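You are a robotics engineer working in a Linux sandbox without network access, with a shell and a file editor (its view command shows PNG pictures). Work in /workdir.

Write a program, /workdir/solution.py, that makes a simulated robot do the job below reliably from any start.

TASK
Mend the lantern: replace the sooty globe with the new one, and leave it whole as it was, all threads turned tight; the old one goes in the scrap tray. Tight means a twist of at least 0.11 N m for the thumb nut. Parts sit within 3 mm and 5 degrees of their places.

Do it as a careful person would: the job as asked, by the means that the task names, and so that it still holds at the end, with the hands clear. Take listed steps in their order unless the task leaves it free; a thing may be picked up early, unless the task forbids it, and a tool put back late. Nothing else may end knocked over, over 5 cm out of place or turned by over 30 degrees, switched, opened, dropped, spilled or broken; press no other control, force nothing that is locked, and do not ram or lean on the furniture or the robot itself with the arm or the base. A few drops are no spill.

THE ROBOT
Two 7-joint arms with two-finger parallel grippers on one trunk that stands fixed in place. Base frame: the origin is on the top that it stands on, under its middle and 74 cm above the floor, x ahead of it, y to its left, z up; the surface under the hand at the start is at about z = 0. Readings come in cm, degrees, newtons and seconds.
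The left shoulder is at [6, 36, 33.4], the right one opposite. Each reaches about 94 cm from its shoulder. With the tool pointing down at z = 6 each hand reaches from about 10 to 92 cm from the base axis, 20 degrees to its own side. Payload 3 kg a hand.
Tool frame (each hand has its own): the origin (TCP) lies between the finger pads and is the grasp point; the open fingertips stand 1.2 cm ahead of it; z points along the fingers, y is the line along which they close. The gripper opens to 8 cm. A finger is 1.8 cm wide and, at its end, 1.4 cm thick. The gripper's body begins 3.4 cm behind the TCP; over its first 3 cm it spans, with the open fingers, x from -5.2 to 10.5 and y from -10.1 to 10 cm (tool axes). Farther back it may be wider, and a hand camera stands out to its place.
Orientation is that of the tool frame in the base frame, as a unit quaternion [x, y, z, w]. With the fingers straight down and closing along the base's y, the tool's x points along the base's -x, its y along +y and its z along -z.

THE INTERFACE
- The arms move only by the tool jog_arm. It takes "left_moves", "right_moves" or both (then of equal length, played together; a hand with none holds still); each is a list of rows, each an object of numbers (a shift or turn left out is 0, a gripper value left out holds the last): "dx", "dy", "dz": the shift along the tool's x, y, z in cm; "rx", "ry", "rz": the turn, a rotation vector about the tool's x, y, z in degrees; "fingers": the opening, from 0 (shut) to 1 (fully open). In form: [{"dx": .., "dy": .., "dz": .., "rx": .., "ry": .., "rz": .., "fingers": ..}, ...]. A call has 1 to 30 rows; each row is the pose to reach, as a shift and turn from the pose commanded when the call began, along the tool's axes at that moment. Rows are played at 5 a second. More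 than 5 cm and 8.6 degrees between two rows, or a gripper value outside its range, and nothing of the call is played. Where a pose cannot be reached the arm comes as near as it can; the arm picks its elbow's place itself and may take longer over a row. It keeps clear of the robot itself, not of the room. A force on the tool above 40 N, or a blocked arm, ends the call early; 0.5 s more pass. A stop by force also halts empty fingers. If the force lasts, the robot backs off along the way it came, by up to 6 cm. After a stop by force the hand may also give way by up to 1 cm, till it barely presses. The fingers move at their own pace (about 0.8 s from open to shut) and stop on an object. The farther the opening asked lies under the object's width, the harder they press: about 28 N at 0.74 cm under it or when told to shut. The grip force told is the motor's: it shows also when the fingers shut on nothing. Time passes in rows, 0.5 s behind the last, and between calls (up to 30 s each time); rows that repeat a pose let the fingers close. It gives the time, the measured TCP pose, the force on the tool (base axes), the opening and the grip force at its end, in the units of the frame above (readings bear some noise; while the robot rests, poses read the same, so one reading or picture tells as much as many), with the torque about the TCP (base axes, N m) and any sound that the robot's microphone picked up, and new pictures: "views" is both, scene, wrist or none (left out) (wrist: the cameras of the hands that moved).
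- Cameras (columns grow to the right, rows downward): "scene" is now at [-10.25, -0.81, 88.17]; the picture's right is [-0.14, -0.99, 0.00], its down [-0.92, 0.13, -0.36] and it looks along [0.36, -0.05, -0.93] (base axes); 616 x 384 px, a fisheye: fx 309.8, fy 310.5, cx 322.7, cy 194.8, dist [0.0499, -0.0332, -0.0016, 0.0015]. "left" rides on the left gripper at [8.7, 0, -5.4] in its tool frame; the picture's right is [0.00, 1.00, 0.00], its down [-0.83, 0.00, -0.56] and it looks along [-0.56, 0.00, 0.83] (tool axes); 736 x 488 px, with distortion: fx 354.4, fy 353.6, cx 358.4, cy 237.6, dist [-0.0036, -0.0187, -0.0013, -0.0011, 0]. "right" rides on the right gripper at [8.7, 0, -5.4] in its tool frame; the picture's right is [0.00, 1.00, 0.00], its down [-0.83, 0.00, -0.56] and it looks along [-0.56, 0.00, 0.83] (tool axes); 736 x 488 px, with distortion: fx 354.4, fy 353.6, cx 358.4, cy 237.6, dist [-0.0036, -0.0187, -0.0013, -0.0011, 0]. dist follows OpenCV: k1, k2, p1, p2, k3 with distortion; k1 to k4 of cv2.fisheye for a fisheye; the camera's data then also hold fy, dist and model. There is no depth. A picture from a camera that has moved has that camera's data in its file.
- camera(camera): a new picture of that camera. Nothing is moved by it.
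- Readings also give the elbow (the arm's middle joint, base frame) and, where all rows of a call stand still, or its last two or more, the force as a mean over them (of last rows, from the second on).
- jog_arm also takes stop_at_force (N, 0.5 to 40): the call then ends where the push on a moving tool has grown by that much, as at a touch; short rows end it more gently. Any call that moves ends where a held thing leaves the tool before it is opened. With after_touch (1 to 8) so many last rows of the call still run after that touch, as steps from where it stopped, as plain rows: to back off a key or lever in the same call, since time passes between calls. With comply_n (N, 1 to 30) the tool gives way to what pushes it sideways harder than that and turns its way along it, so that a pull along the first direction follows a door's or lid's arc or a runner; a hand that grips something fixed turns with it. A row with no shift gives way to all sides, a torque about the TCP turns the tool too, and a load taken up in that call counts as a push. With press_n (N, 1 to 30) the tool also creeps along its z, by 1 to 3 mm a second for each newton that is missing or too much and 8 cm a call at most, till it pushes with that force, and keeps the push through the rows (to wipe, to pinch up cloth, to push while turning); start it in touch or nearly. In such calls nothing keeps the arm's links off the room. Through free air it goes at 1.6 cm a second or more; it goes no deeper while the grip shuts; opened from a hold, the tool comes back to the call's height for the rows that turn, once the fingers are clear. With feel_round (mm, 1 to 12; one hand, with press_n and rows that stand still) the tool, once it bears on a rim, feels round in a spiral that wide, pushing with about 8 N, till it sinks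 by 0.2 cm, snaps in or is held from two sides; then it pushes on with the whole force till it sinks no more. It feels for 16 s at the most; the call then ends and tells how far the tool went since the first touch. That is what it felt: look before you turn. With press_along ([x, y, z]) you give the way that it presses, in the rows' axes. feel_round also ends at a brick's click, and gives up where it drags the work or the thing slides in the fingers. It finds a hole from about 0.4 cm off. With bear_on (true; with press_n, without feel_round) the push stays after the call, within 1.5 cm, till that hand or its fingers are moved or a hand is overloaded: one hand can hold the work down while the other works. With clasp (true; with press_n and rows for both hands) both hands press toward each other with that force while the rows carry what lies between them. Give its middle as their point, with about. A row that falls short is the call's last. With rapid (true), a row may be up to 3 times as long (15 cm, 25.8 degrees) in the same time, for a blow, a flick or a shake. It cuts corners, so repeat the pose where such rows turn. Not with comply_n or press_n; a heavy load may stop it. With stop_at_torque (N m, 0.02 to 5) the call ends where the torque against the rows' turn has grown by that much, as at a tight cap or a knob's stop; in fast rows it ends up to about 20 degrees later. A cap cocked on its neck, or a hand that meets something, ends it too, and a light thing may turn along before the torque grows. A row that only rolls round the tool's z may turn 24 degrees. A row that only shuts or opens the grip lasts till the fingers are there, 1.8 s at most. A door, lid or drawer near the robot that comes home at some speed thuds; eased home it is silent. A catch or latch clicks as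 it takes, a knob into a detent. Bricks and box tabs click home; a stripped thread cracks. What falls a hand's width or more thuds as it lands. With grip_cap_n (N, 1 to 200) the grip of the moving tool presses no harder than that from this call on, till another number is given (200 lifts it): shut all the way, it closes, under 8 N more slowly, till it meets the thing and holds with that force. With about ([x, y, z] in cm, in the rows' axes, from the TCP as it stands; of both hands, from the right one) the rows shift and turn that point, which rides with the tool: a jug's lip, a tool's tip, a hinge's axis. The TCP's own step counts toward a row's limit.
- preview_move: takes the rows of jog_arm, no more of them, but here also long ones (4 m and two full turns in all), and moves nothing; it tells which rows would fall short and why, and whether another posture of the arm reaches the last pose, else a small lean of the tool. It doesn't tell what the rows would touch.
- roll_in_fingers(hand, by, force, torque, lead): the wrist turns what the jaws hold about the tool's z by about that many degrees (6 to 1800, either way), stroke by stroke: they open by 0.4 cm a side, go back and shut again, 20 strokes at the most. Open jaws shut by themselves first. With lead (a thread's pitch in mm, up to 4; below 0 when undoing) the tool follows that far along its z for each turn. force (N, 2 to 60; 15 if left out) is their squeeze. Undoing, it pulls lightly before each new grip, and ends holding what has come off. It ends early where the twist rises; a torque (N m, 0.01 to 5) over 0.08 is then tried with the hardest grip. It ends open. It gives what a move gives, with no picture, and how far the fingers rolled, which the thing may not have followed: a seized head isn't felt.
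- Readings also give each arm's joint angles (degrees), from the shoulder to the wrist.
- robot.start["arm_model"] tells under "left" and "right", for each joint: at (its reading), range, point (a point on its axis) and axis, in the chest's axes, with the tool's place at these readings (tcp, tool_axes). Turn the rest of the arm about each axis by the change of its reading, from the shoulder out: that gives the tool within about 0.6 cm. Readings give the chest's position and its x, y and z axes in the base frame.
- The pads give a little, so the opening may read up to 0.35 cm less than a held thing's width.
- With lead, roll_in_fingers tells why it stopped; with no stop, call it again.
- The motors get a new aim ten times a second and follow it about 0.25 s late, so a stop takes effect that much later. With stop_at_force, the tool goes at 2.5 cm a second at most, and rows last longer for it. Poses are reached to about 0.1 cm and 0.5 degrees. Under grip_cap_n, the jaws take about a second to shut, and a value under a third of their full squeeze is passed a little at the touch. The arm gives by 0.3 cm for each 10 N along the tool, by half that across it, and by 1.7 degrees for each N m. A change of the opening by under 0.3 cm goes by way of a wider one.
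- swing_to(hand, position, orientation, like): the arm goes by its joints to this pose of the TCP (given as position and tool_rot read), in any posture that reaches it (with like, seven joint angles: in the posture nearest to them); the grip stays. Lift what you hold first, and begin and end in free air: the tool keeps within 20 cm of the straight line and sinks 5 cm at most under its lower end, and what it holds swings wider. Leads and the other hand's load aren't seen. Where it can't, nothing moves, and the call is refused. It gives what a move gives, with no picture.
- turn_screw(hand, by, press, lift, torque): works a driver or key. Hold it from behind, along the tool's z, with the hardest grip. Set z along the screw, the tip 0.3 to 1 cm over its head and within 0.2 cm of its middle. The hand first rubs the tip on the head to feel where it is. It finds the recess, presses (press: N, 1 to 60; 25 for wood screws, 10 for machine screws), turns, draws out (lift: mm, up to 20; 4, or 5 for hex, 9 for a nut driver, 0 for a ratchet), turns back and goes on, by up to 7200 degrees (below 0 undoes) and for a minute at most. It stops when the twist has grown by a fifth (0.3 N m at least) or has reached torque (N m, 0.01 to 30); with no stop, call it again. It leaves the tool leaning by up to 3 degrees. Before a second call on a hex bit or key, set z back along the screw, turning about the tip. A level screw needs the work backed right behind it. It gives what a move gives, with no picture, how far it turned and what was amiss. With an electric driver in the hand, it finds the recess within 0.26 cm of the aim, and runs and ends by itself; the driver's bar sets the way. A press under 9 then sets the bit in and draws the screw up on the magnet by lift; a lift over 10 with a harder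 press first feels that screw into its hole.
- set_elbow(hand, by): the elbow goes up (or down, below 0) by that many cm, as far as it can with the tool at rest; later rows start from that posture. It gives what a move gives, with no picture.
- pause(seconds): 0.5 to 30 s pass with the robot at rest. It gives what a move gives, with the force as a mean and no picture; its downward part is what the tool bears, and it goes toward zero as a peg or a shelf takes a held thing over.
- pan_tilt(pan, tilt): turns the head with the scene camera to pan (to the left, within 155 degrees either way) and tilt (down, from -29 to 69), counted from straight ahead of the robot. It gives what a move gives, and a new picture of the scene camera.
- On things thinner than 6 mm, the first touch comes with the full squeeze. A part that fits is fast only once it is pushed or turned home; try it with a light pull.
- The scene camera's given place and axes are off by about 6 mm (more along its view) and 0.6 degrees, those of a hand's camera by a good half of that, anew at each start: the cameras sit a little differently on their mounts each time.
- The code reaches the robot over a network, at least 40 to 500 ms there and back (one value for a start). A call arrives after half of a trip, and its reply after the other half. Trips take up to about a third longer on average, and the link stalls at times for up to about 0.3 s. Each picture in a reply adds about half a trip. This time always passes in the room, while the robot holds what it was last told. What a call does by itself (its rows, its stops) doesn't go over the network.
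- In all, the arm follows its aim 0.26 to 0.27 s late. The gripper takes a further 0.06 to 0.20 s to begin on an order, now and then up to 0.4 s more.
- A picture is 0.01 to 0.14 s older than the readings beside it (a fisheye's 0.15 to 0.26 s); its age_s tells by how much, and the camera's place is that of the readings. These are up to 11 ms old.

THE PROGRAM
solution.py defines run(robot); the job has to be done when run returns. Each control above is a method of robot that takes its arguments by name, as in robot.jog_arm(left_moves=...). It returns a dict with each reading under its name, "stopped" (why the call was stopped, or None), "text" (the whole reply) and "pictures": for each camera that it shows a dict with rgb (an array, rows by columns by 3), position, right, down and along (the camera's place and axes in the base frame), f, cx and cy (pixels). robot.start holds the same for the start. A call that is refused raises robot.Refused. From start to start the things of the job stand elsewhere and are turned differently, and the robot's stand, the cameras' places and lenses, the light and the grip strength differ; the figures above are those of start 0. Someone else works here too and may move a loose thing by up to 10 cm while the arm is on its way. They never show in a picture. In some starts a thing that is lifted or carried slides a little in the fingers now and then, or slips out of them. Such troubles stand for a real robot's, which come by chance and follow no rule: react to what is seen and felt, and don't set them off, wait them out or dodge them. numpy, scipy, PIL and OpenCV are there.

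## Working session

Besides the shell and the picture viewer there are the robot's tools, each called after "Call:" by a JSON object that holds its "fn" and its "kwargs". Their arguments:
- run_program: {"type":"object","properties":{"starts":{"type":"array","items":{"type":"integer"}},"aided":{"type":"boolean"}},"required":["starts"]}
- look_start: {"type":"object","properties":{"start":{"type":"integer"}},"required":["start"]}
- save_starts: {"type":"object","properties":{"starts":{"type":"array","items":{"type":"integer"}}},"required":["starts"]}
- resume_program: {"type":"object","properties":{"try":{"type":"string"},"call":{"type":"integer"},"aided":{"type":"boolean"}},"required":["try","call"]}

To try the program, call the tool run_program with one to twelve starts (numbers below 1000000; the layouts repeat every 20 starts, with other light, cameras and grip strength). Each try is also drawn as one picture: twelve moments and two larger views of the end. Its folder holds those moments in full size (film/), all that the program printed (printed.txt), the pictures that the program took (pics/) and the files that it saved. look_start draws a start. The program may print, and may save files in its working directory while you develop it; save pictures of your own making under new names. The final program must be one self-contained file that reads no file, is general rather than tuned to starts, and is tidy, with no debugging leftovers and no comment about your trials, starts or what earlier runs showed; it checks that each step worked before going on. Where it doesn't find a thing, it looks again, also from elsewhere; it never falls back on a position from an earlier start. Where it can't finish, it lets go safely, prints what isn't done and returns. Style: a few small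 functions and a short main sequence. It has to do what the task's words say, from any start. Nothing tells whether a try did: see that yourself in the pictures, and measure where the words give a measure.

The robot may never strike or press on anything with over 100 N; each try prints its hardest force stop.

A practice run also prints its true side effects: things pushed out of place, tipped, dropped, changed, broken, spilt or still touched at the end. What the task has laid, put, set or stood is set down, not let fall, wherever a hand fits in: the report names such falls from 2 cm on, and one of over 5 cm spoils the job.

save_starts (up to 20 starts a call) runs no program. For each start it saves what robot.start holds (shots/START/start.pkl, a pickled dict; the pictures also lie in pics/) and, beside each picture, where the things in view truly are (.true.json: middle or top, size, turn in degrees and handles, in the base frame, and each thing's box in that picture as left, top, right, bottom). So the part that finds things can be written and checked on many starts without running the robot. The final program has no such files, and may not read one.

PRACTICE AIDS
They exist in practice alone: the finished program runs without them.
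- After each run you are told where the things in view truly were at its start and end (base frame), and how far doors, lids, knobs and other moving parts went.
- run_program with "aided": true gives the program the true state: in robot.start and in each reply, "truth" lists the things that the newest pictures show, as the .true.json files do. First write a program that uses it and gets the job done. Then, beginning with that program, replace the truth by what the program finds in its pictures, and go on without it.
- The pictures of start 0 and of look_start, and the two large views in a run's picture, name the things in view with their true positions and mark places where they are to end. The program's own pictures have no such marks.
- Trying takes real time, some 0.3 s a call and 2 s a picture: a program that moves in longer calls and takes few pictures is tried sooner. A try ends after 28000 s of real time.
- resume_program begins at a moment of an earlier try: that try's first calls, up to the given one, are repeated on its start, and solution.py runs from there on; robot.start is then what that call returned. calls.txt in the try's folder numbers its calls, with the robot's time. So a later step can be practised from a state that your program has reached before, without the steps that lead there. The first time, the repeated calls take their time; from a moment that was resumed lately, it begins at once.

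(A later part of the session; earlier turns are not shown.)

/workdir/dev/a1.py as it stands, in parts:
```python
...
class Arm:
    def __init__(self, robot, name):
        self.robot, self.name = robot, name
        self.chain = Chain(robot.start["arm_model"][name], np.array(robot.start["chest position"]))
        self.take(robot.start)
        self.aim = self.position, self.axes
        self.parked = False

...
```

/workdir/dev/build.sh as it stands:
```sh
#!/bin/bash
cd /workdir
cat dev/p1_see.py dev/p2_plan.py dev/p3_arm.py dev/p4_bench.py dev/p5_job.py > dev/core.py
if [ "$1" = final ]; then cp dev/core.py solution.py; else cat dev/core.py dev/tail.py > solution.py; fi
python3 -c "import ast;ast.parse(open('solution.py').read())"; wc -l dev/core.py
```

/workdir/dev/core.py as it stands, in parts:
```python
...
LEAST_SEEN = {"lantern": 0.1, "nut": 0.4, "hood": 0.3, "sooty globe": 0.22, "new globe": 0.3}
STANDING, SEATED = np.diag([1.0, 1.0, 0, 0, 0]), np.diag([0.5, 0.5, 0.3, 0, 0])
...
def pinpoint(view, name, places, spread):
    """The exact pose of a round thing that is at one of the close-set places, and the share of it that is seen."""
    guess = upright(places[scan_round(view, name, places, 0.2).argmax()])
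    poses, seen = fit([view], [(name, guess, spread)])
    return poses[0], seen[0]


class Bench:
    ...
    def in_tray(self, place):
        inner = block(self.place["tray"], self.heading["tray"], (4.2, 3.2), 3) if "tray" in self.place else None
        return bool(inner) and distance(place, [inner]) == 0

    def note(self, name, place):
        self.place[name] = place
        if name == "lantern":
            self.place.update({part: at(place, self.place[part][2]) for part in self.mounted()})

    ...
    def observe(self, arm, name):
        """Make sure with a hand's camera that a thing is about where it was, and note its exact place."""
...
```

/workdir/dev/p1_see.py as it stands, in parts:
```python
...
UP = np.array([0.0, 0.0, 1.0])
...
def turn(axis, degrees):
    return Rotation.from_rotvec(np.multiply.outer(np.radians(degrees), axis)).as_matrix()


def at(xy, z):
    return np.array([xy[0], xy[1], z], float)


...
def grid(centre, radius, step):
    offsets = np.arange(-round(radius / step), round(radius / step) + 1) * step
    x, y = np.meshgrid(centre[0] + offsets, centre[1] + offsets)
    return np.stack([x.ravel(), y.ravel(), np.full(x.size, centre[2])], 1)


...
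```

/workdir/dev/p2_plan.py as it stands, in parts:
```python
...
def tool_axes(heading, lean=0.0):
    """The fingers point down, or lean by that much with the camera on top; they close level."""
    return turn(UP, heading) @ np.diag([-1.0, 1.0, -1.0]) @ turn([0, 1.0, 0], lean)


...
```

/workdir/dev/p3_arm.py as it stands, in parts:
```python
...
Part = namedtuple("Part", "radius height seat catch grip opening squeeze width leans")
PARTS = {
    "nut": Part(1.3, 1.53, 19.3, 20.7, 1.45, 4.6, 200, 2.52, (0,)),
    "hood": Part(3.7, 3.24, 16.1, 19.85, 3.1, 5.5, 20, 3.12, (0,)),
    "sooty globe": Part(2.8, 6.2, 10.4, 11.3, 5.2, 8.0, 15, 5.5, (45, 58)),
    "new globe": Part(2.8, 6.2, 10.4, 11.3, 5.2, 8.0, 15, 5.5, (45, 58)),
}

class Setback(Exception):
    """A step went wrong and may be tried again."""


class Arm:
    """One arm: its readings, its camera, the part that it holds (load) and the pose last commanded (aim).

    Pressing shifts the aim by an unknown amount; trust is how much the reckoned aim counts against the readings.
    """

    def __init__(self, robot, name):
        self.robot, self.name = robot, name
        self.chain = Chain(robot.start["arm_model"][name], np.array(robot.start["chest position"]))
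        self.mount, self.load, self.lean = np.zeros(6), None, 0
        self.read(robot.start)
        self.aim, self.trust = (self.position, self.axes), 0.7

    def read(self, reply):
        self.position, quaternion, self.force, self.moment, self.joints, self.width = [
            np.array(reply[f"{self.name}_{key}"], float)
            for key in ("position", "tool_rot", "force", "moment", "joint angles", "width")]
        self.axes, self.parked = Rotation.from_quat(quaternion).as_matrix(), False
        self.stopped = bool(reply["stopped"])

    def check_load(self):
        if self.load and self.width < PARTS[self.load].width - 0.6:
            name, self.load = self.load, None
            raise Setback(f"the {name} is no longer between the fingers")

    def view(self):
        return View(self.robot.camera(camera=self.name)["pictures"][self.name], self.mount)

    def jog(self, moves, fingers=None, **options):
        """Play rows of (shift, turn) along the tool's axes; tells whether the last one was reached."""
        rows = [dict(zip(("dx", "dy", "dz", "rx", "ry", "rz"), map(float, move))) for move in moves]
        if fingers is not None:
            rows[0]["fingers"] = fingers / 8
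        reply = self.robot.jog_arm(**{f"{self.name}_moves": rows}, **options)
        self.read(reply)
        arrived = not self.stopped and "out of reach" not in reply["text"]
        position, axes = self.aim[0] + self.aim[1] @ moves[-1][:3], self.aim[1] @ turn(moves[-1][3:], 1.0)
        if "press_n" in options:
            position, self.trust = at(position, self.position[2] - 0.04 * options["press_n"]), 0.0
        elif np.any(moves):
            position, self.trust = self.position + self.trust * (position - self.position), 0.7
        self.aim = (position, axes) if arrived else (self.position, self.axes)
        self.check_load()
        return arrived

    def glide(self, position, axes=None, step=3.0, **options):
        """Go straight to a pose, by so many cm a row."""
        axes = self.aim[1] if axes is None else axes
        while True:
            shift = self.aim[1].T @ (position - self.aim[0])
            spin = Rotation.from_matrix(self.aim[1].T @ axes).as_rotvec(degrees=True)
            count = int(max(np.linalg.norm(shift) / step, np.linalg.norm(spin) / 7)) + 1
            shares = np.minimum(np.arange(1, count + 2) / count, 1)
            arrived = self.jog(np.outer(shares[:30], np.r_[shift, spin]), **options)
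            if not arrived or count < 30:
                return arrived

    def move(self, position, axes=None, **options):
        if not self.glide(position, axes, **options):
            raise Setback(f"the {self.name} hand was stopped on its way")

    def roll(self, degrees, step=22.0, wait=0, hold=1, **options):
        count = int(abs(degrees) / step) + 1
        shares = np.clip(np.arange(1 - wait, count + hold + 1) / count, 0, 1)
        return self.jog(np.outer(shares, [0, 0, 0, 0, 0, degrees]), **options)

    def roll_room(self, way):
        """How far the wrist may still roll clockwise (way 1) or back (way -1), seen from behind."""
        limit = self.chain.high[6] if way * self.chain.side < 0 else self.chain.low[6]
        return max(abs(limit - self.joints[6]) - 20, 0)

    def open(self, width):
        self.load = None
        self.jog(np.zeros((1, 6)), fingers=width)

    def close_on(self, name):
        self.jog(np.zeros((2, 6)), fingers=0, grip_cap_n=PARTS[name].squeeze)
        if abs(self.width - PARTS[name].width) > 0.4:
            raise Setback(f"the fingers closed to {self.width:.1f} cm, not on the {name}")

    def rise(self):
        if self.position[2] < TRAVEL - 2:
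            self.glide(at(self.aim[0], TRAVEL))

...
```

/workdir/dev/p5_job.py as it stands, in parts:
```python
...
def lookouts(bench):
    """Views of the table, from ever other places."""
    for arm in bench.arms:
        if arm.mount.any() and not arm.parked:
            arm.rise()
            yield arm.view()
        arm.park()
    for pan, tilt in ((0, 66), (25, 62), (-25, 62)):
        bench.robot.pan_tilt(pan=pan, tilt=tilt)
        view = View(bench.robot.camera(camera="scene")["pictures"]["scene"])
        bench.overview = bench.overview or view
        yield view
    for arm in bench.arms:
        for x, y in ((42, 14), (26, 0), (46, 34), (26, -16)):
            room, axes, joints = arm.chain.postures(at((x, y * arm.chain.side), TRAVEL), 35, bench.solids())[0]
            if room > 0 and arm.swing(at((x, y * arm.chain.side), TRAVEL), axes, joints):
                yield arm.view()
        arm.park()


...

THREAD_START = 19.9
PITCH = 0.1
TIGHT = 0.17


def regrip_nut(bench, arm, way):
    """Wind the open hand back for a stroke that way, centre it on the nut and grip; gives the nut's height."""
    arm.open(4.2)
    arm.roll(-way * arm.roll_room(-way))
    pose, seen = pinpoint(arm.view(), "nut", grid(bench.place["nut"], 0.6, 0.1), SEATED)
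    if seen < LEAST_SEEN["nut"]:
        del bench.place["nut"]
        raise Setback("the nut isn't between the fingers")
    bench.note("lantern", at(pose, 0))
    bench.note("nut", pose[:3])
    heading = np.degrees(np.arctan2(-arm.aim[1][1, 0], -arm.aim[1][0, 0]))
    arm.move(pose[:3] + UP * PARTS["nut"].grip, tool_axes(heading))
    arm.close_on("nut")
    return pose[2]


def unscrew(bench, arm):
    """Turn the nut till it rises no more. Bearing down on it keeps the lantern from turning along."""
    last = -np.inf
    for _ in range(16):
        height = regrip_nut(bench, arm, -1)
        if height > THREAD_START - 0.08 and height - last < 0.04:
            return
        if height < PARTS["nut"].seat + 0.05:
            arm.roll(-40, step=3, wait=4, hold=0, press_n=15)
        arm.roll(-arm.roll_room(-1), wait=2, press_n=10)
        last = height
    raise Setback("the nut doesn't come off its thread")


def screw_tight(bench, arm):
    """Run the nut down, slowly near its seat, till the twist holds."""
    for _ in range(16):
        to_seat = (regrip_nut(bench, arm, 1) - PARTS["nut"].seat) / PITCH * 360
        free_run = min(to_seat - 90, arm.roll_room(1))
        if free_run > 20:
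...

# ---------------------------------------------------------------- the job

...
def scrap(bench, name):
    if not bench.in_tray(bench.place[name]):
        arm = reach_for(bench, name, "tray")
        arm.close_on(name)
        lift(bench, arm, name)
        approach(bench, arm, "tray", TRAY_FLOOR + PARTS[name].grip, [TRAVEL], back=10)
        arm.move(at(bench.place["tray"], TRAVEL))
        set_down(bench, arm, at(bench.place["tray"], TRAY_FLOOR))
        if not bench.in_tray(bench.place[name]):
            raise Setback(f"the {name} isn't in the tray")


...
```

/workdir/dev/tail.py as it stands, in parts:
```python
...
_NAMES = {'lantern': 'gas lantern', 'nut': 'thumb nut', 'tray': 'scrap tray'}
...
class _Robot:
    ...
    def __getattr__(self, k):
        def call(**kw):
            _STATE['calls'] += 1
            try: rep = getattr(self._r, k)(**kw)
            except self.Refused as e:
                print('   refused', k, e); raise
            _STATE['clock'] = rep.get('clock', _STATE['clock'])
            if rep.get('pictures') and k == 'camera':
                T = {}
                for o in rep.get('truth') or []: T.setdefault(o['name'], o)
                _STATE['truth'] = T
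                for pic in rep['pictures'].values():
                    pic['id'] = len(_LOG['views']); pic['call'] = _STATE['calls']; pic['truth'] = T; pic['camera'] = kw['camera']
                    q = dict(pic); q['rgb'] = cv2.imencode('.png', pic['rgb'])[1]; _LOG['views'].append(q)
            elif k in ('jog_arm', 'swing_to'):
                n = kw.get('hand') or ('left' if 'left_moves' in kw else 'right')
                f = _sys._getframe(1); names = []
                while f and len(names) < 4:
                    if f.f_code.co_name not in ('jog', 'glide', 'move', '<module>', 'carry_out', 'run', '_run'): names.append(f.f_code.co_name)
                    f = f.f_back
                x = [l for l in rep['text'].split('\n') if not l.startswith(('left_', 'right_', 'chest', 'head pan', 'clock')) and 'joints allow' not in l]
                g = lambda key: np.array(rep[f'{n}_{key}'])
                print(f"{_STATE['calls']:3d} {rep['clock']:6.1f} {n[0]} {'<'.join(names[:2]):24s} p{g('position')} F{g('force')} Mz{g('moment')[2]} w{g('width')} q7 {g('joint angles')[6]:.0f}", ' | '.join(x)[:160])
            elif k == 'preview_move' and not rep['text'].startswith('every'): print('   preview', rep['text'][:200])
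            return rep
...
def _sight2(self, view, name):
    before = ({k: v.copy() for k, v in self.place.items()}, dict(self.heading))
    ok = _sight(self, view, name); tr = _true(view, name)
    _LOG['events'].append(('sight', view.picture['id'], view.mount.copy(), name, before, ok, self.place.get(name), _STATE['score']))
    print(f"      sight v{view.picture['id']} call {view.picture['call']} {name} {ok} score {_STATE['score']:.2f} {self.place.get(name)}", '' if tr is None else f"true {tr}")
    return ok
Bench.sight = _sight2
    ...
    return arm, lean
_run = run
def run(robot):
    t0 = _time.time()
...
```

```bash
cd /workdir; sed -n 150,200p runs/012_start0/printed.txt | cut -c1-190; grep -n "thread_on" runs/012_start0/printed.txt runs/012_start5/printed.txt | cut -c1-170; sed -n 1,75p runs/012_start5/printed.txt | grep -v "fit \|mount" | cut -c1-190
```

```text
117  218.3 r open<reach_for           p[34.94 23.23 36.16] F[-0.3  1.1  0.8] Mz-0.04 w8.01 q7 -39 
118  220.7 r swing<<genexpr>          p[25.33  5.18 36.  ] F[ 0.  -0.2 -0.7] Mz0.0 w8.01 q7 -40 
120  221.8 r approach<reach_for       p[25.32  5.21 36.01] F[-0.1 -0.7  0.1] Mz0.0 w8.01 q7 -40 
        fit sight v[26] lantern [25.39  5.18  0.    0.    0.  ] seen 0.23 err [-0.01 -0.02 -0.05] tilt 0 yaw -92.0
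      sight v26 call 121 lantern True score 0.49 [25.39  5.18  0.  ] true [25.4   5.2   0.05]
        fit sight v[26] hood [25.4   5.27 16.13  0.    0.  ] seen 0.81 err [-0.   -0.03  0.03] tilt 0 yaw -87.0
      sight v26 call 121 hood True score 1.00 [25.4   5.27 16.13] true [25.4  5.3 16.1]
122  224.1 r approach<reach_for       p[25.28  5.16 23.75] F[-0.1  1.2 -0.2] Mz0.02 w8.01 q7 -40 
        fit sight v[27] lantern [25.39  5.18  0.    0.    0.  ] seen 0.27 err [-0.01 -0.02 -0.05] tilt 0 yaw -92.0
      sight v27 call 123 lantern True score 0.54 [25.39  5.18  0.  ] true [25.4   5.2   0.05]
        fit sight v[27] hood [25.39  5.27 16.1   0.    0.  ] seen 0.73 err [-0.01 -0.03 -0.  ] tilt 0 yaw -87.0
      sight v27 call 123 hood True score 0.90 [25.39  5.27 16.1 ] true [25.4  5.3 16.1]
124  225.7 r open<reach_for           p[25.28  5.15 23.76] F[-0.1  0.3 -0.7] Mz0.02 w5.47 q7 -40 
125  226.8 r reach_for<take_off       p[25.37  5.29 22.16] F[-0.1  0.6 -0.2] Mz0.03 w5.47 q7 -40 
126  229.2 r reach_for<take_off       p[25.48  5.32 19.2 ] F[ 1.2  0.3 -0.1] Mz-0.01 w5.47 q7 -40 
127  231.6 r close_on<take_off        p[25.45  5.31 19.2 ] F[-0.3  0.1 -0.9] Mz-0.04 w3.04 q7 -40 
128  234.6 r lift<take_off            p[25.48  5.31 23.27] F[-0.8  0.2  0. ] Mz-0.03 w0.01 q7 -41 stopped in row 12 (right hand): the held thing left the tool; the commanded pose is now the 
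Setback: the hood is no longer between the fingers.
129  236.4 r open<free_hands          p[25.48  5.31 23.28] F[-0.6 -0.1  0. ] Mz-0.01 w7.98 q7 -41 
130  238.3 r rise<free_hands          p[25.51  5.27 36.23] F[ 0.4 -0.9 -1. ] Mz0.01 w7.98 q7 -41 
        fit sight v[28] lantern [25.42  5.18  0.    0.    0.  ] seen 0.23 err [ 0.02 -0.02 -0.05] tilt 0 yaw -92.0
      sight v28 call 131 lantern True score 0.48 [25.42  5.18  0.  ] true [25.4   5.2   0.05]
      sight v28 call 131 tray False score 0.14 [ 27. -12.   0.] true [ 26.4 -11.7   0. ]
        fit sight v[28] hood [25.41  5.17 16.12  0.    0.  ] seen 0.75 err [ 0.01 -0.03  0.02] tilt 0 yaw -90.0
      sight v28 call 131 hood True score 1.00 [25.41  5.17 16.12] true [25.4  5.2 16.1]
   choose right 0 [('hood', np.float64(6.0))]
132  242.2 r open<reach_for           p[25.5   5.27 36.2 ] F[ 0.2 -0.6  0.9] Mz-0.02 w7.98 q7 -41 
133  243.3 r swing<<genexpr>          p[25.44  5.14 35.96] F[-0.8  0.3  0.9] Mz0.03 w7.98 q7 -41 
135  244.5 r approach<reach_for       p[25.44  5.14 35.96] F[-0.1 -0.3  0.3] Mz0.02 w7.98 q7 -41 
        fit sight v[29] lantern [25.39  5.16  0.    0.    0.  ] seen 0.23 err [-0.01 -0.04 -0.05] tilt 0 yaw -92.0
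      sight v29 call 136 lantern True score 0.49 [25.39  5.16  0.  ] true [25.4   5.2   0.05]
        fit sight v[29] hood [25.39  5.14 16.15  0.    0.  ] seen 0.77 err [-0.01 -0.06  0.05] tilt 0 yaw -90.0
      sight v29 call 136 hood True score 1.00 [25.39  5.14 16.15] true [25.4  5.2 16.1]
137  246.8 r approach<reach_for       p[25.3   5.09 23.8 ] F[-0.3 -0.2  0.5] Mz-0.01 w7.98 q7 -41 
        fit sight v[30] lantern [25.38  5.21  0.    0.    0.  ] seen 0.27 err [-0.02  0.01 -0.05] tilt 0 yaw -92.0
      sight v30 call 138 lantern True score 0.53 [25.38  5.21  0.  ] true [25.4   5.2   0.05]
        fit sight v[30] hood [25.39  5.18 16.09  0.    0.  ] seen 0.72 err [-0.01 -0.02 -0.01] tilt 0 yaw -90.0
      sight v30 call 138 hood True score 0.89 [25.39  5.18 16.09] true [25.4  5.2 16.1]
139  248.6 r open<reach_for           p[25.31  5.08 23.81] F[ 0.5 -0.4  0.9] Mz0.02 w5.49 q7 -41 
140  249.7 r reach_for<take_off       p[25.41  5.19 22.3 ] F[-0.8 -0.2  0.2] Mz0.03 w5.49 q7 -41 
141  252.1 r reach_for<take_off       p[25.48  5.18 19.21] F[ 0.6  0.1 -0.2] Mz0.04 w5.49 q7 -41 
142  254.7 r close_on<take_off        p[25.46  5.18 19.22] F[-0.2 -0.1 -0.5] Mz-0.02 w3.07 q7 -41 
143  258.1 r lift<take_off            p[25.39  5.25 24.28] F[ 0.   0.6 -0.9] Mz-0.02 w3.07 q7 -41 
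144  260.3 r rise<go_over             p[25.62  5.14 35.94] F[-0.1  0.2  0.4] Mz-0.03 w3.07 q7 -41 
145  264.8 r swing<<genexpr>          p[49.98 22.95 35.99] F[-0.1 -0.7 -0.6] Mz-0.02 w3.07 q7 -179 
147  267.8 r set_down<set_aside       p[49.96 23.02  7.03] F[-0.5  0.2 -1.1] Mz0.01 w3.07 q7 -178 
        fit pose_in_hand v[31] hood [49.91 22.95  3.92  0.34 -0.11] seen 0.86 err [ 0.01 -0.05  0.02] tilt 0 yaw 39.0
149  269.1 r set_down<set_aside       p[50.04 23.06  6.31] F[ 1.   1.  -0.1] Mz-0.02 w3.07 q7 -178 
150  271.4 r set_down<set_aside       p[50.02 23.06  3.62] F[ 0.2 -1.   0. ] Mz-0.01 w3.07 q7 -179 
151  273.6 r set_down<set_aside       p[50.08 23.1   3.13] F[-0.2  1.3  0. ] Mz0.03 w3.07 q7 -179 stopped in row 8 (right hand): the force on the tool changed by as much as was asked; the co
152  274.9 r open<let_go              p[50.08 23.1   3.12] F[ 0.7  0.4 -0.1] Mz0.02 w5.47 q7 -179 
runs/012_start0/printed.txt:263:204  360.3 r thread_on<seat           p[25.07  5.27 27.91] F[-0.4  0.8 -1.1] Mz0.0 w5.55 q7 0 
runs/012_start0/printed.txt:265:206  361.6 r thread_on<seat           p[25.21  5.26 27.03] F[ 0.5 -0.3 -0.6] Mz-0.01 w5.55 q7 1 
runs/012_start0/printed.txt:266:207  367.7 r thread_on<seat           p[25.16  5.21 16.88] F[ 0.  -0.1 -0.5] Mz-0.03 w5.55 q7 1 
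runs/012_start0/printed.txt:267:208  369.9 r thread_on<seat           p[25.24  5.25 16.21] F[ 0.   0.3 -0.6] Mz0.01 w5.55 q7 1 
runs/012_start0/printed.txt:306:241  419.0 r thread_on<seat           p[25.34  5.16 25.74] F[-0.5  0.2  0. ] Mz-0.03 w3.08 q7 -41 
runs/012_start0/printed.txt:308:243  420.4 r thread_on<seat           p[25.35  5.24 25.53] F[-0.6 -0.1 -0.8] Mz0.0 w3.08 q7 -41 
runs/012_start0/printed.txt:309:244  422.0 r thread_on<seat           p[25.4   5.14 23.97] F[ 0.1  0.7 -0.6] Mz-0.02 w3.08 q7 -41 
runs/012_start0/printed.txt:310:245  424.5 r thread_on<seat           p[25.45  5.18 23.26] F[-0.1 -0.1 -0.6] Mz-0.01 w3.08 q7 -41 
runs/012_start0/printed.txt:349:278  471.7 r thread_on<seat           p[25.42  5.14 24.14] F[-0.1  0.3 -0.3] Mz0.01 w2.46 q7 -41 
runs/012_start0/printed.txt:351:280  473.1 r thread_on<seat           p[25.43  5.19 23.15] F[ 0.5 -0.5 -0.7] Mz0.01 w2.46 q7 -41 
runs/012_start0/printed.txt:352:281  474.3 r thread_on<seat           p[25.53  5.19 22.55] F[ 0.2 -0.1 -0.5] Mz-0.04 w2.46 q7 -41 
runs/012_start0/printed.txt:353:282  476.7 r thread_on<seat           p[25.42  5.22 21.88] F[ 0.6 -0.2 -0.4] Mz-0.01 w2.46 q7 -41 
runs/012_start5/printed.txt:215:178  340.2 r thread_on<seat           p[22.12 22.92 27.88] F[ 0.1 -0.2 -1.9] Mz-0.01 w5.47 q7 55 
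runs/012_start5/printed.txt:217:180  341.9 r thread_on<seat           p[21.98 22.74 26.99] F[ 0.4  1.  -0.6] Mz0.0 w5.47 q7 54 
runs/012_start5/printed.txt:218:181  348.0 r thread_on<seat           p[22.01 22.71 17.02] F[ 1.6 -0.3 -1.1] Mz0.02 w5.47 q7 48 
runs/012_start5/printed.txt:219:182  350.6 r thread_on<seat           p[21.92 22.72 16.21] F[-0.3  0.  -0.3] Mz0.01 w5.47 q7 48 
runs/012_start5/printed.txt:258:215  397.5 r thread_on<seat           p[22.17 22.84 25.78] F[-0.9 -0.7 -0.7] Mz0.0 w3.11 q7 -64 
runs/012_start5/printed.txt:260:217  399.2 r thread_on<seat           p[22.25 22.77 24.88] F[ 0.9 -0.3 -0.1] Mz0.02 w3.11 q7 -63 
runs/012_start5/printed.txt:261:218  401.0 r thread_on<seat           p[22.36 22.79 23.34] F[ 0.3  0.1 -1.2] Mz0.03 w3.11 q7 -63 
runs/012_start5/printed.txt:262:219  403.6 r thread_on<seat           p[22.33 22.82 22.57] F[-0.4 -1.5 -0.8] Mz-0.01 w3.11 q7 -62 
runs/012_start5/printed.txt:301:252  453.0 r thread_on<seat           p[22.14 22.83 24.25] F[-0.5  0.8 -0.1] Mz0.04 w2.54 q7 -62 
runs/012_start5/printed.txt:303:254  454.6 r thread_on<seat           p[22.11 22.84 23.3 ] F[-0.7  0.  -0.1] Mz0.0 w2.54 q7 -62 
runs/012_start5/printed.txt:304:255  456.0 r thread_on<seat           p[22.11 22.87 22.53] F[ 0.8 -0.4 -0.7] Mz-0.07 w2.54 q7 -62 
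runs/012_start5/printed.txt:305:256  458.4 r thread_on<seat           p[22.17 22.78 21.82] F[ 0.8 -0.3  0.2] Mz-0.04 w2.54 q7 -62 
  1    4.0 l swing<park               p[14.2  96.38 47.54] F[-0.6 -0.3 -0.4] Mz0.0 w8.01 q7 -0 
  2    9.7 r swing<park               p[ 14.19 -96.36  47.56] F[-0.4 -0.4  0.9] Mz0.03 w8.0 q7 -1 
      sight v0 call 4 leaflet True score 0.60 [59.5 -6.   0. ] 
      sight v0 call 4 lantern True score 0.45 [22.6 21.6  0. ] true [21.7  21.9   0.05]
      sight v0 call 4 tray True score 0.99 [14.  0.  0.] true [13.3  0.1  0. ]
      sight v1 call 6 leaflet True score 0.60 [59.5 -6.   0. ] 
      sight v1 call 6 lantern True score 0.45 [22.6 21.6  0. ] true [21.7  21.9   0.05]
      sight v1 call 6 tray True score 0.99 [14.  0.  0.] true [13.3  0.1  0. ]
      sight v1 call 6 new globe True score 0.81 [29.2 33.6  0. ] true [29.  34.9  0. ]
  7   28.2 r swing<<genexpr>          p[22.58 21.59 35.99] F[ 0.1 -0.2 -0.4] Mz0.02 w8.0 q7 -46 
  9   29.6 r approach<calibrate       p[22.59 21.59 36.  ] F[-1.1 -0.5 -0.2] Mz-0.01 w8.0 q7 -46 
      sight v2 call 10 lantern True score 0.56 [21.4 21.6  0. ] true [21.7  21.9   0.05]
 11   31.4 r calibrate<look_over      p[21.41 21.58 35.91] F[-0.2 -0.3 -1.1] Mz0.02 w8.0 q7 -45 
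 13   33.9 r calibrate<look_over      p[21.66 21.68 30.09] F[-0.3 -1.  -0.2] Mz0.01 w8.0 q7 -20 
 15   36.5 r calibrate<look_over      p[21.69 21.67 27.  ] F[ 0.2 -0.1  0. ] Mz0.05 w8.0 q7 6 
 17   39.9 r calibrate<look_over      p[21.66 21.62 24.47] F[-0.3 -0.4 -0.6] Mz-0.01 w8.0 q7 -42 
 19   42.0 r open<free_hands          p[21.66 21.62 24.48] F[-0.8 -0.2  0.3] Mz0.0 w8.0 q7 -42 
 20   43.7 r rise<free_hands          p[21.63 21.63 35.99] F[-0.1  0.9  0.4] Mz0.02 w8.0 q7 -46 
   choose right 0 [('nut', np.float64(0.7))]
 21   45.1 r open<reach_for           p[21.63 21.63 35.96] F[0.1 0.2 0. ] Mz0.02 w8.0 q7 -45 
 22   47.1 r swing<<genexpr>          p[21.62 21.95 35.98] F[0.6 0.3 0.6] Mz0.01 w8.0 q7 -60 
 24   48.5 r approach<reach_for       p[21.63 21.95 35.97] F[ 0.6 -0.1 -0.6] Mz0.02 w8.0 q7 -60 
      sight v7 call 25 lantern True score 0.49 [21.67 21.98  0.  ] true [21.7  21.9   0.05]
      sight v7 call 25 nut True score 0.89 [21.65 21.96 19.35] true [21.7  21.9  19.35]
 26   50.9 r approach<reach_for       p[21.69 21.93 25.21] F[ 0.3 -0.9  0.2] Mz0.02 w8.0 q7 -59 
      sight v8 call 27 lantern True score 0.54 [21.66 21.96  0.  ] true [21.7  21.9   0.05]
      sight v8 call 27 nut True score 0.99 [21.66 21.93 19.32] true [21.7  21.9  19.35]
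 28   52.9 r open<reach_for           p[21.68 21.93 25.22] F[-0.3 -0.4 -0.2] Mz-0.04 w4.57 q7 -59 
 29   54.1 r reach_for<take_off       p[21.67 21.87 23.78] F[-0.1  0.1  0.3] Mz0.04 w4.57 q7 -59 
 30   56.7 r reach_for<take_off       p[21.63 21.94 20.79] F[-0.2 -0.2  0.7] Mz-0.01 w4.57 q7 -58 
 31   58.1 r open<regrip_nut          p[21.63 21.94 20.79] F[ 0.1 -0.1  0.6] Mz0.02 w4.2 q7 -58 
 32   60.6 r roll<regrip_nut          p[21.7  21.94 20.86] F[ 0.1 -0.7  0.5] Mz0.0 w4.2 q7 93 
 34   62.3 r regrip_nut<unscrew       p[21.68 21.94 20.71] F[-0.1  0.1 -0.7] Mz-0.01 w4.2 q7 92 
 35   63.7 r close_on<regrip_nut      p[21.67 21.93 20.71] F[-0.4 -1.1  0. ] Mz0.05 w2.55 q7 92 
 36   68.1 r roll<unscrew             p[21.76 22.04 20.52] F[ 0.6 -6.1 15.9] Mz-0.06 w2.5 q7 54 
 37   72.4 r roll<unscrew             p[21.76 22.25 20.67] F[ 2.   3.2 10.4] Mz0.0 w2.5 q7 -177 
 38   74.0 r open<regrip_nut          p[21.77 22.27 20.66] F[ 0.8 -0.6  0.3] Mz-0.01 w4.18 q7 -177 
 39   77.5 r roll<regrip_nut          p[21.71 21.94 20.  ] F[-0.3  0.6  0.3] Mz-0.02 w4.18 q7 88 
 41   79.1 r regrip_nut<unscrew       p[21.92 22.29 20.81] F[ 0.1 -0.9  0.3] Mz-0.01 w4.18 q7 88 
 42   80.5 r close_on<regrip_nut      p[21.92 22.31 20.8 ] F[ 1.   2.  -0.2] Mz-0.01 w2.51 q7 88 
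 43   84.9 r roll<unscrew             p[21.93 22.38 20.59] F[-0.9 -3.5 15.5] Mz-0.03 w2.48 q7 50 
 44   89.1 r roll<unscrew             p[21.9  22.38 20.65] F[-0.3 -5.4 11.3] Mz0.01 w2.48 q7 -177 
 45   90.7 r open<regrip_nut          p[21.9  22.36 20.64] F[-1.   0.5  0.2] Mz0.01 w4.15 q7 -177 
 46   94.3 r roll<regrip_nut          p[21.9  22.3  20.17] F[ 0.5  0.5 -0.9] Mz0.03 w4.15 q7 88 
 48   95.9 r regrip_nut<unscrew       p[21.8  22.45 20.91] F[-1.3 -0.2  0.3] Mz-0.03 w4.15 q7 88 
 49   97.5 r close_on<regrip_nut      p[21.8  22.42 20.88] F[ 0.5 -1.2  0.2] Mz-0.03 w2.53 q7 87 
 50  102.2 r roll<unscrew             p[21.99 22.51 20.81] F[ 0.7 -0.8  9.7] Mz0.01 w2.48 q7 -174 
 51  103.8 r open<regrip_nut          p[22.  22.5 20.8] F[ 0.8 -0.2  0.5] Mz0.0 w4.18 q7 -174 
 52  107.3 r roll<regrip_nut          p[21.9  22.43 20.25] F[-0.4  0.  -0.4] Mz0.01 w4.18 q7 86 
 54  109.0 r regrip_nut<unscrew       p[21.98 22.45 20.98] F[0.3 0.3 0. ] Mz0.01 w4.18 q7 86 
```

```bash
cd /workdir; python3 - <<'EOF'
p='dev/p3_arm.py'; s=open(p).read()
old=s[s.index('        arrived = not self.stopped and'):s.index('        self.check_load()\n        return arrived')]
new='''        arrived = not self.stopped and "out of reach" not in reply["text"]
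        position, axes = self.aim[0] + self.aim[1] @ moves[-1][:3], self.aim[1] @ turn(moves[-1][3:], 1.0)
        share = 1.0 if not arrived else 0.3 if np.any(moves) and abs(self.force[2]) < 2.5 else 0.0
        self.aim = position + share * (self.position - position), axes @ turn(spin_between(axes, self.axes), share)
'''
s=s.replace(old,new)
s=s.replace("        self.aim, self.trust = (self.position, self.axes), 0.7\n","        self.aim = self.position, self.axes\n")
s=s.replace('''    """One arm: its readings, its camera, the part that it holds (load) and the pose last commanded (aim).

    Pressing shifts the aim by an unknown amount; trust is how much the reckoned aim counts against the readings.
    """''','''    """One arm: its readings, its camera, the part that it holds (load) and the pose last commanded (aim).

    The aim is reckoned from the moves and, in free air, drawn a little toward the readings so that it can't drift.
    """''')
s=s.replace("spin = Rotation.from_matrix(self.aim[1].T @ axes).as_rotvec(degrees=True)","spin = spin_between(self.aim[1], axes)")
old=s[s.index('    def roll(self'):s.index('    def roll_room(')]
new='''    def roll(self, degrees, step=22.0, **options):
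        count = int(abs(degrees) / step) + 1
        shares = np.minimum(np.arange(1, count + 2) / count, 1)
        return self.jog(np.outer(shares, [0, 0, 0, 0, 0, degrees]), **options)

    def bear_down(self, force):
        """Press on what the fingers grip with about that force, by the give of the arm."""
        self.jog(np.outer([0.5, 1, 1], [0, 0, GIVE * (force - self.force[2]), 0, 0, 0]))

'''
s=s.replace(old,new)
s=s.replace('''

class Setback''','''
GIVE = 0.04


class Setback''')
s=s.replace('Part(1.3, 1.53, 19.3, 20.7, 1.45,','Part(1.3, 1.53, 19.3, 20.7, 1.8,')
open(p,'w').write(s)

p='dev/p1_see.py'; s=open(p).read()
s=s.replace('''def at(xy, z):''','''def spin_between(axes, other):
    return Rotation.from_matrix(axes.T @ other).as_rotvec(degrees=True)


def at(xy, z):''')
open(p,'w').write(s)

p='dev/p5_job.py'; s=open(p).read()
old=s[s.index('THREAD_START = 19.9'):s.index('# ---------------------------------------------------------------- the job')]
new='''THREAD_START = 19.9
TIGHT = 0.16


def regrip_nut(bench, arm, way):
    """Wind the open hand back for a stroke that way, centre it on the nut and grip; gives the nut's height."""
    if arm.force[2] > 2.5:
        arm.bear_down(0)
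    arm.open(4.2)
    arm.roll(-way * arm.roll_room(-way))
    pose, seen = pinpoint(arm.view(), "nut", grid(bench.place["nut"], 0.6, 0.1), SEATED)
    if seen < LEAST_SEEN["nut"]:
        del bench.place["nut"]
        raise Setback("the nut isn't between the fingers")
    bench.note("lantern", at(pose, 0))
    bench.note("nut", pose[:3])
    heading = np.degrees(np.arctan2(-arm.aim[1][1, 0], -arm.aim[1][0, 0]))
    arm.move(pose[:3] + UP * PARTS["nut"].grip, tool_axes(heading))
    arm.close_on("nut")
    return pose[2]


def unscrew(bench, arm):
    """Turn the nut till it rises no more. Bearing down on it keeps the lantern from turning along."""
    last = -np.inf
    for _ in range(16):
        height = regrip_nut(bench, arm, -1)
        if height > THREAD_START - 0.08 and height - last < 0.04:
            return
        arm.bear_down(13 if last < 0 else 5)
        if last < 0:
            arm.roll(-45, step=3)
        arm.roll(-arm.roll_room(-1))
        last = height
    raise Setback("the nut doesn't come off its thread")


def snug_up(arm, force):
    """Turn on by small steps while bearing down; tells whether the twist came to hold at TIGHT."""
    twists = [0.0]
    for _ in range(10):
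        if arm.force[2] < force - 3:
            arm.bear_down(force)
        arm.roll(3, step=2)
        twists.append(arm.moment[2])
        if np.mean(twists[-2:]) > TIGHT:
            return True
    return False


def screw_tight(bench, arm):
    """Run the nut down, slowly near its seat, and tighten it."""
    forces = [13, 16, 20]
    for _ in range(20):
        near = regrip_nut(bench, arm, 1) < PARTS["nut"].seat + 0.13
        arm.bear_down(8)
        while arm.roll_room(1) > 25 and not arm.stopped:
            arm.roll(min(arm.roll_room(1) - 15, 160 if near else 360), step=6 if near else 22, stop_at_torque=0.09)
        if arm.stopped and snug_up(arm, forces.pop(0)):
            return arm.bear_down(0)
        if not forces:
            break
    raise Setback("the nut doesn't get tight")


'''
s=s.replace(old,new)
s=s.replace('''        if not bench.in_tray(bench.place[name]):
            raise Setback(f"the {name} isn't in the tray")''','''        arm.rise()
        bench.observe(arm, "tray")
        if not bench.in_tray(bench.place[name]):
            raise Setback(f"the {name} isn't in the tray")''')
open(p,'w').write(s)

p='dev/tail.py'; s=open(p).read()
s=s.replace("'carry_out', 'run', '_run')","'carry_out', 'run', '_run', '<genexpr>', '_run_code')")
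s=s.replace("w{g('width')} q7","w{g('width')} g{g('grasp_force')} q7")
s=s.replace('''_run = run
''','''_snug = snug_up
def snug_up(arm, force):
    def truth():
        T = arm.view().picture['truth']
        if T:
            l, n = T['gas lantern'], T['thumb nut']
            print('     TRUTH', l['centre'], l['yaw'], 'nut', n['centre'], n['yaw'], 'rel', (n['yaw'] - l['yaw'] + 180) % 360 - 180)
    truth(); ok = _snug(arm, force); truth()
    return ok
_run = run
''')
s=s.replace('''f"true {tr}")
    return ok''','''f"true {tr} tilt {view.picture['truth'][_NAMES.get(name, name)].get('tilt')}")
    return ok''')
open(p,'w').write(s)
EOF
dev/build.sh
```

```text
952 dev/core.py
```

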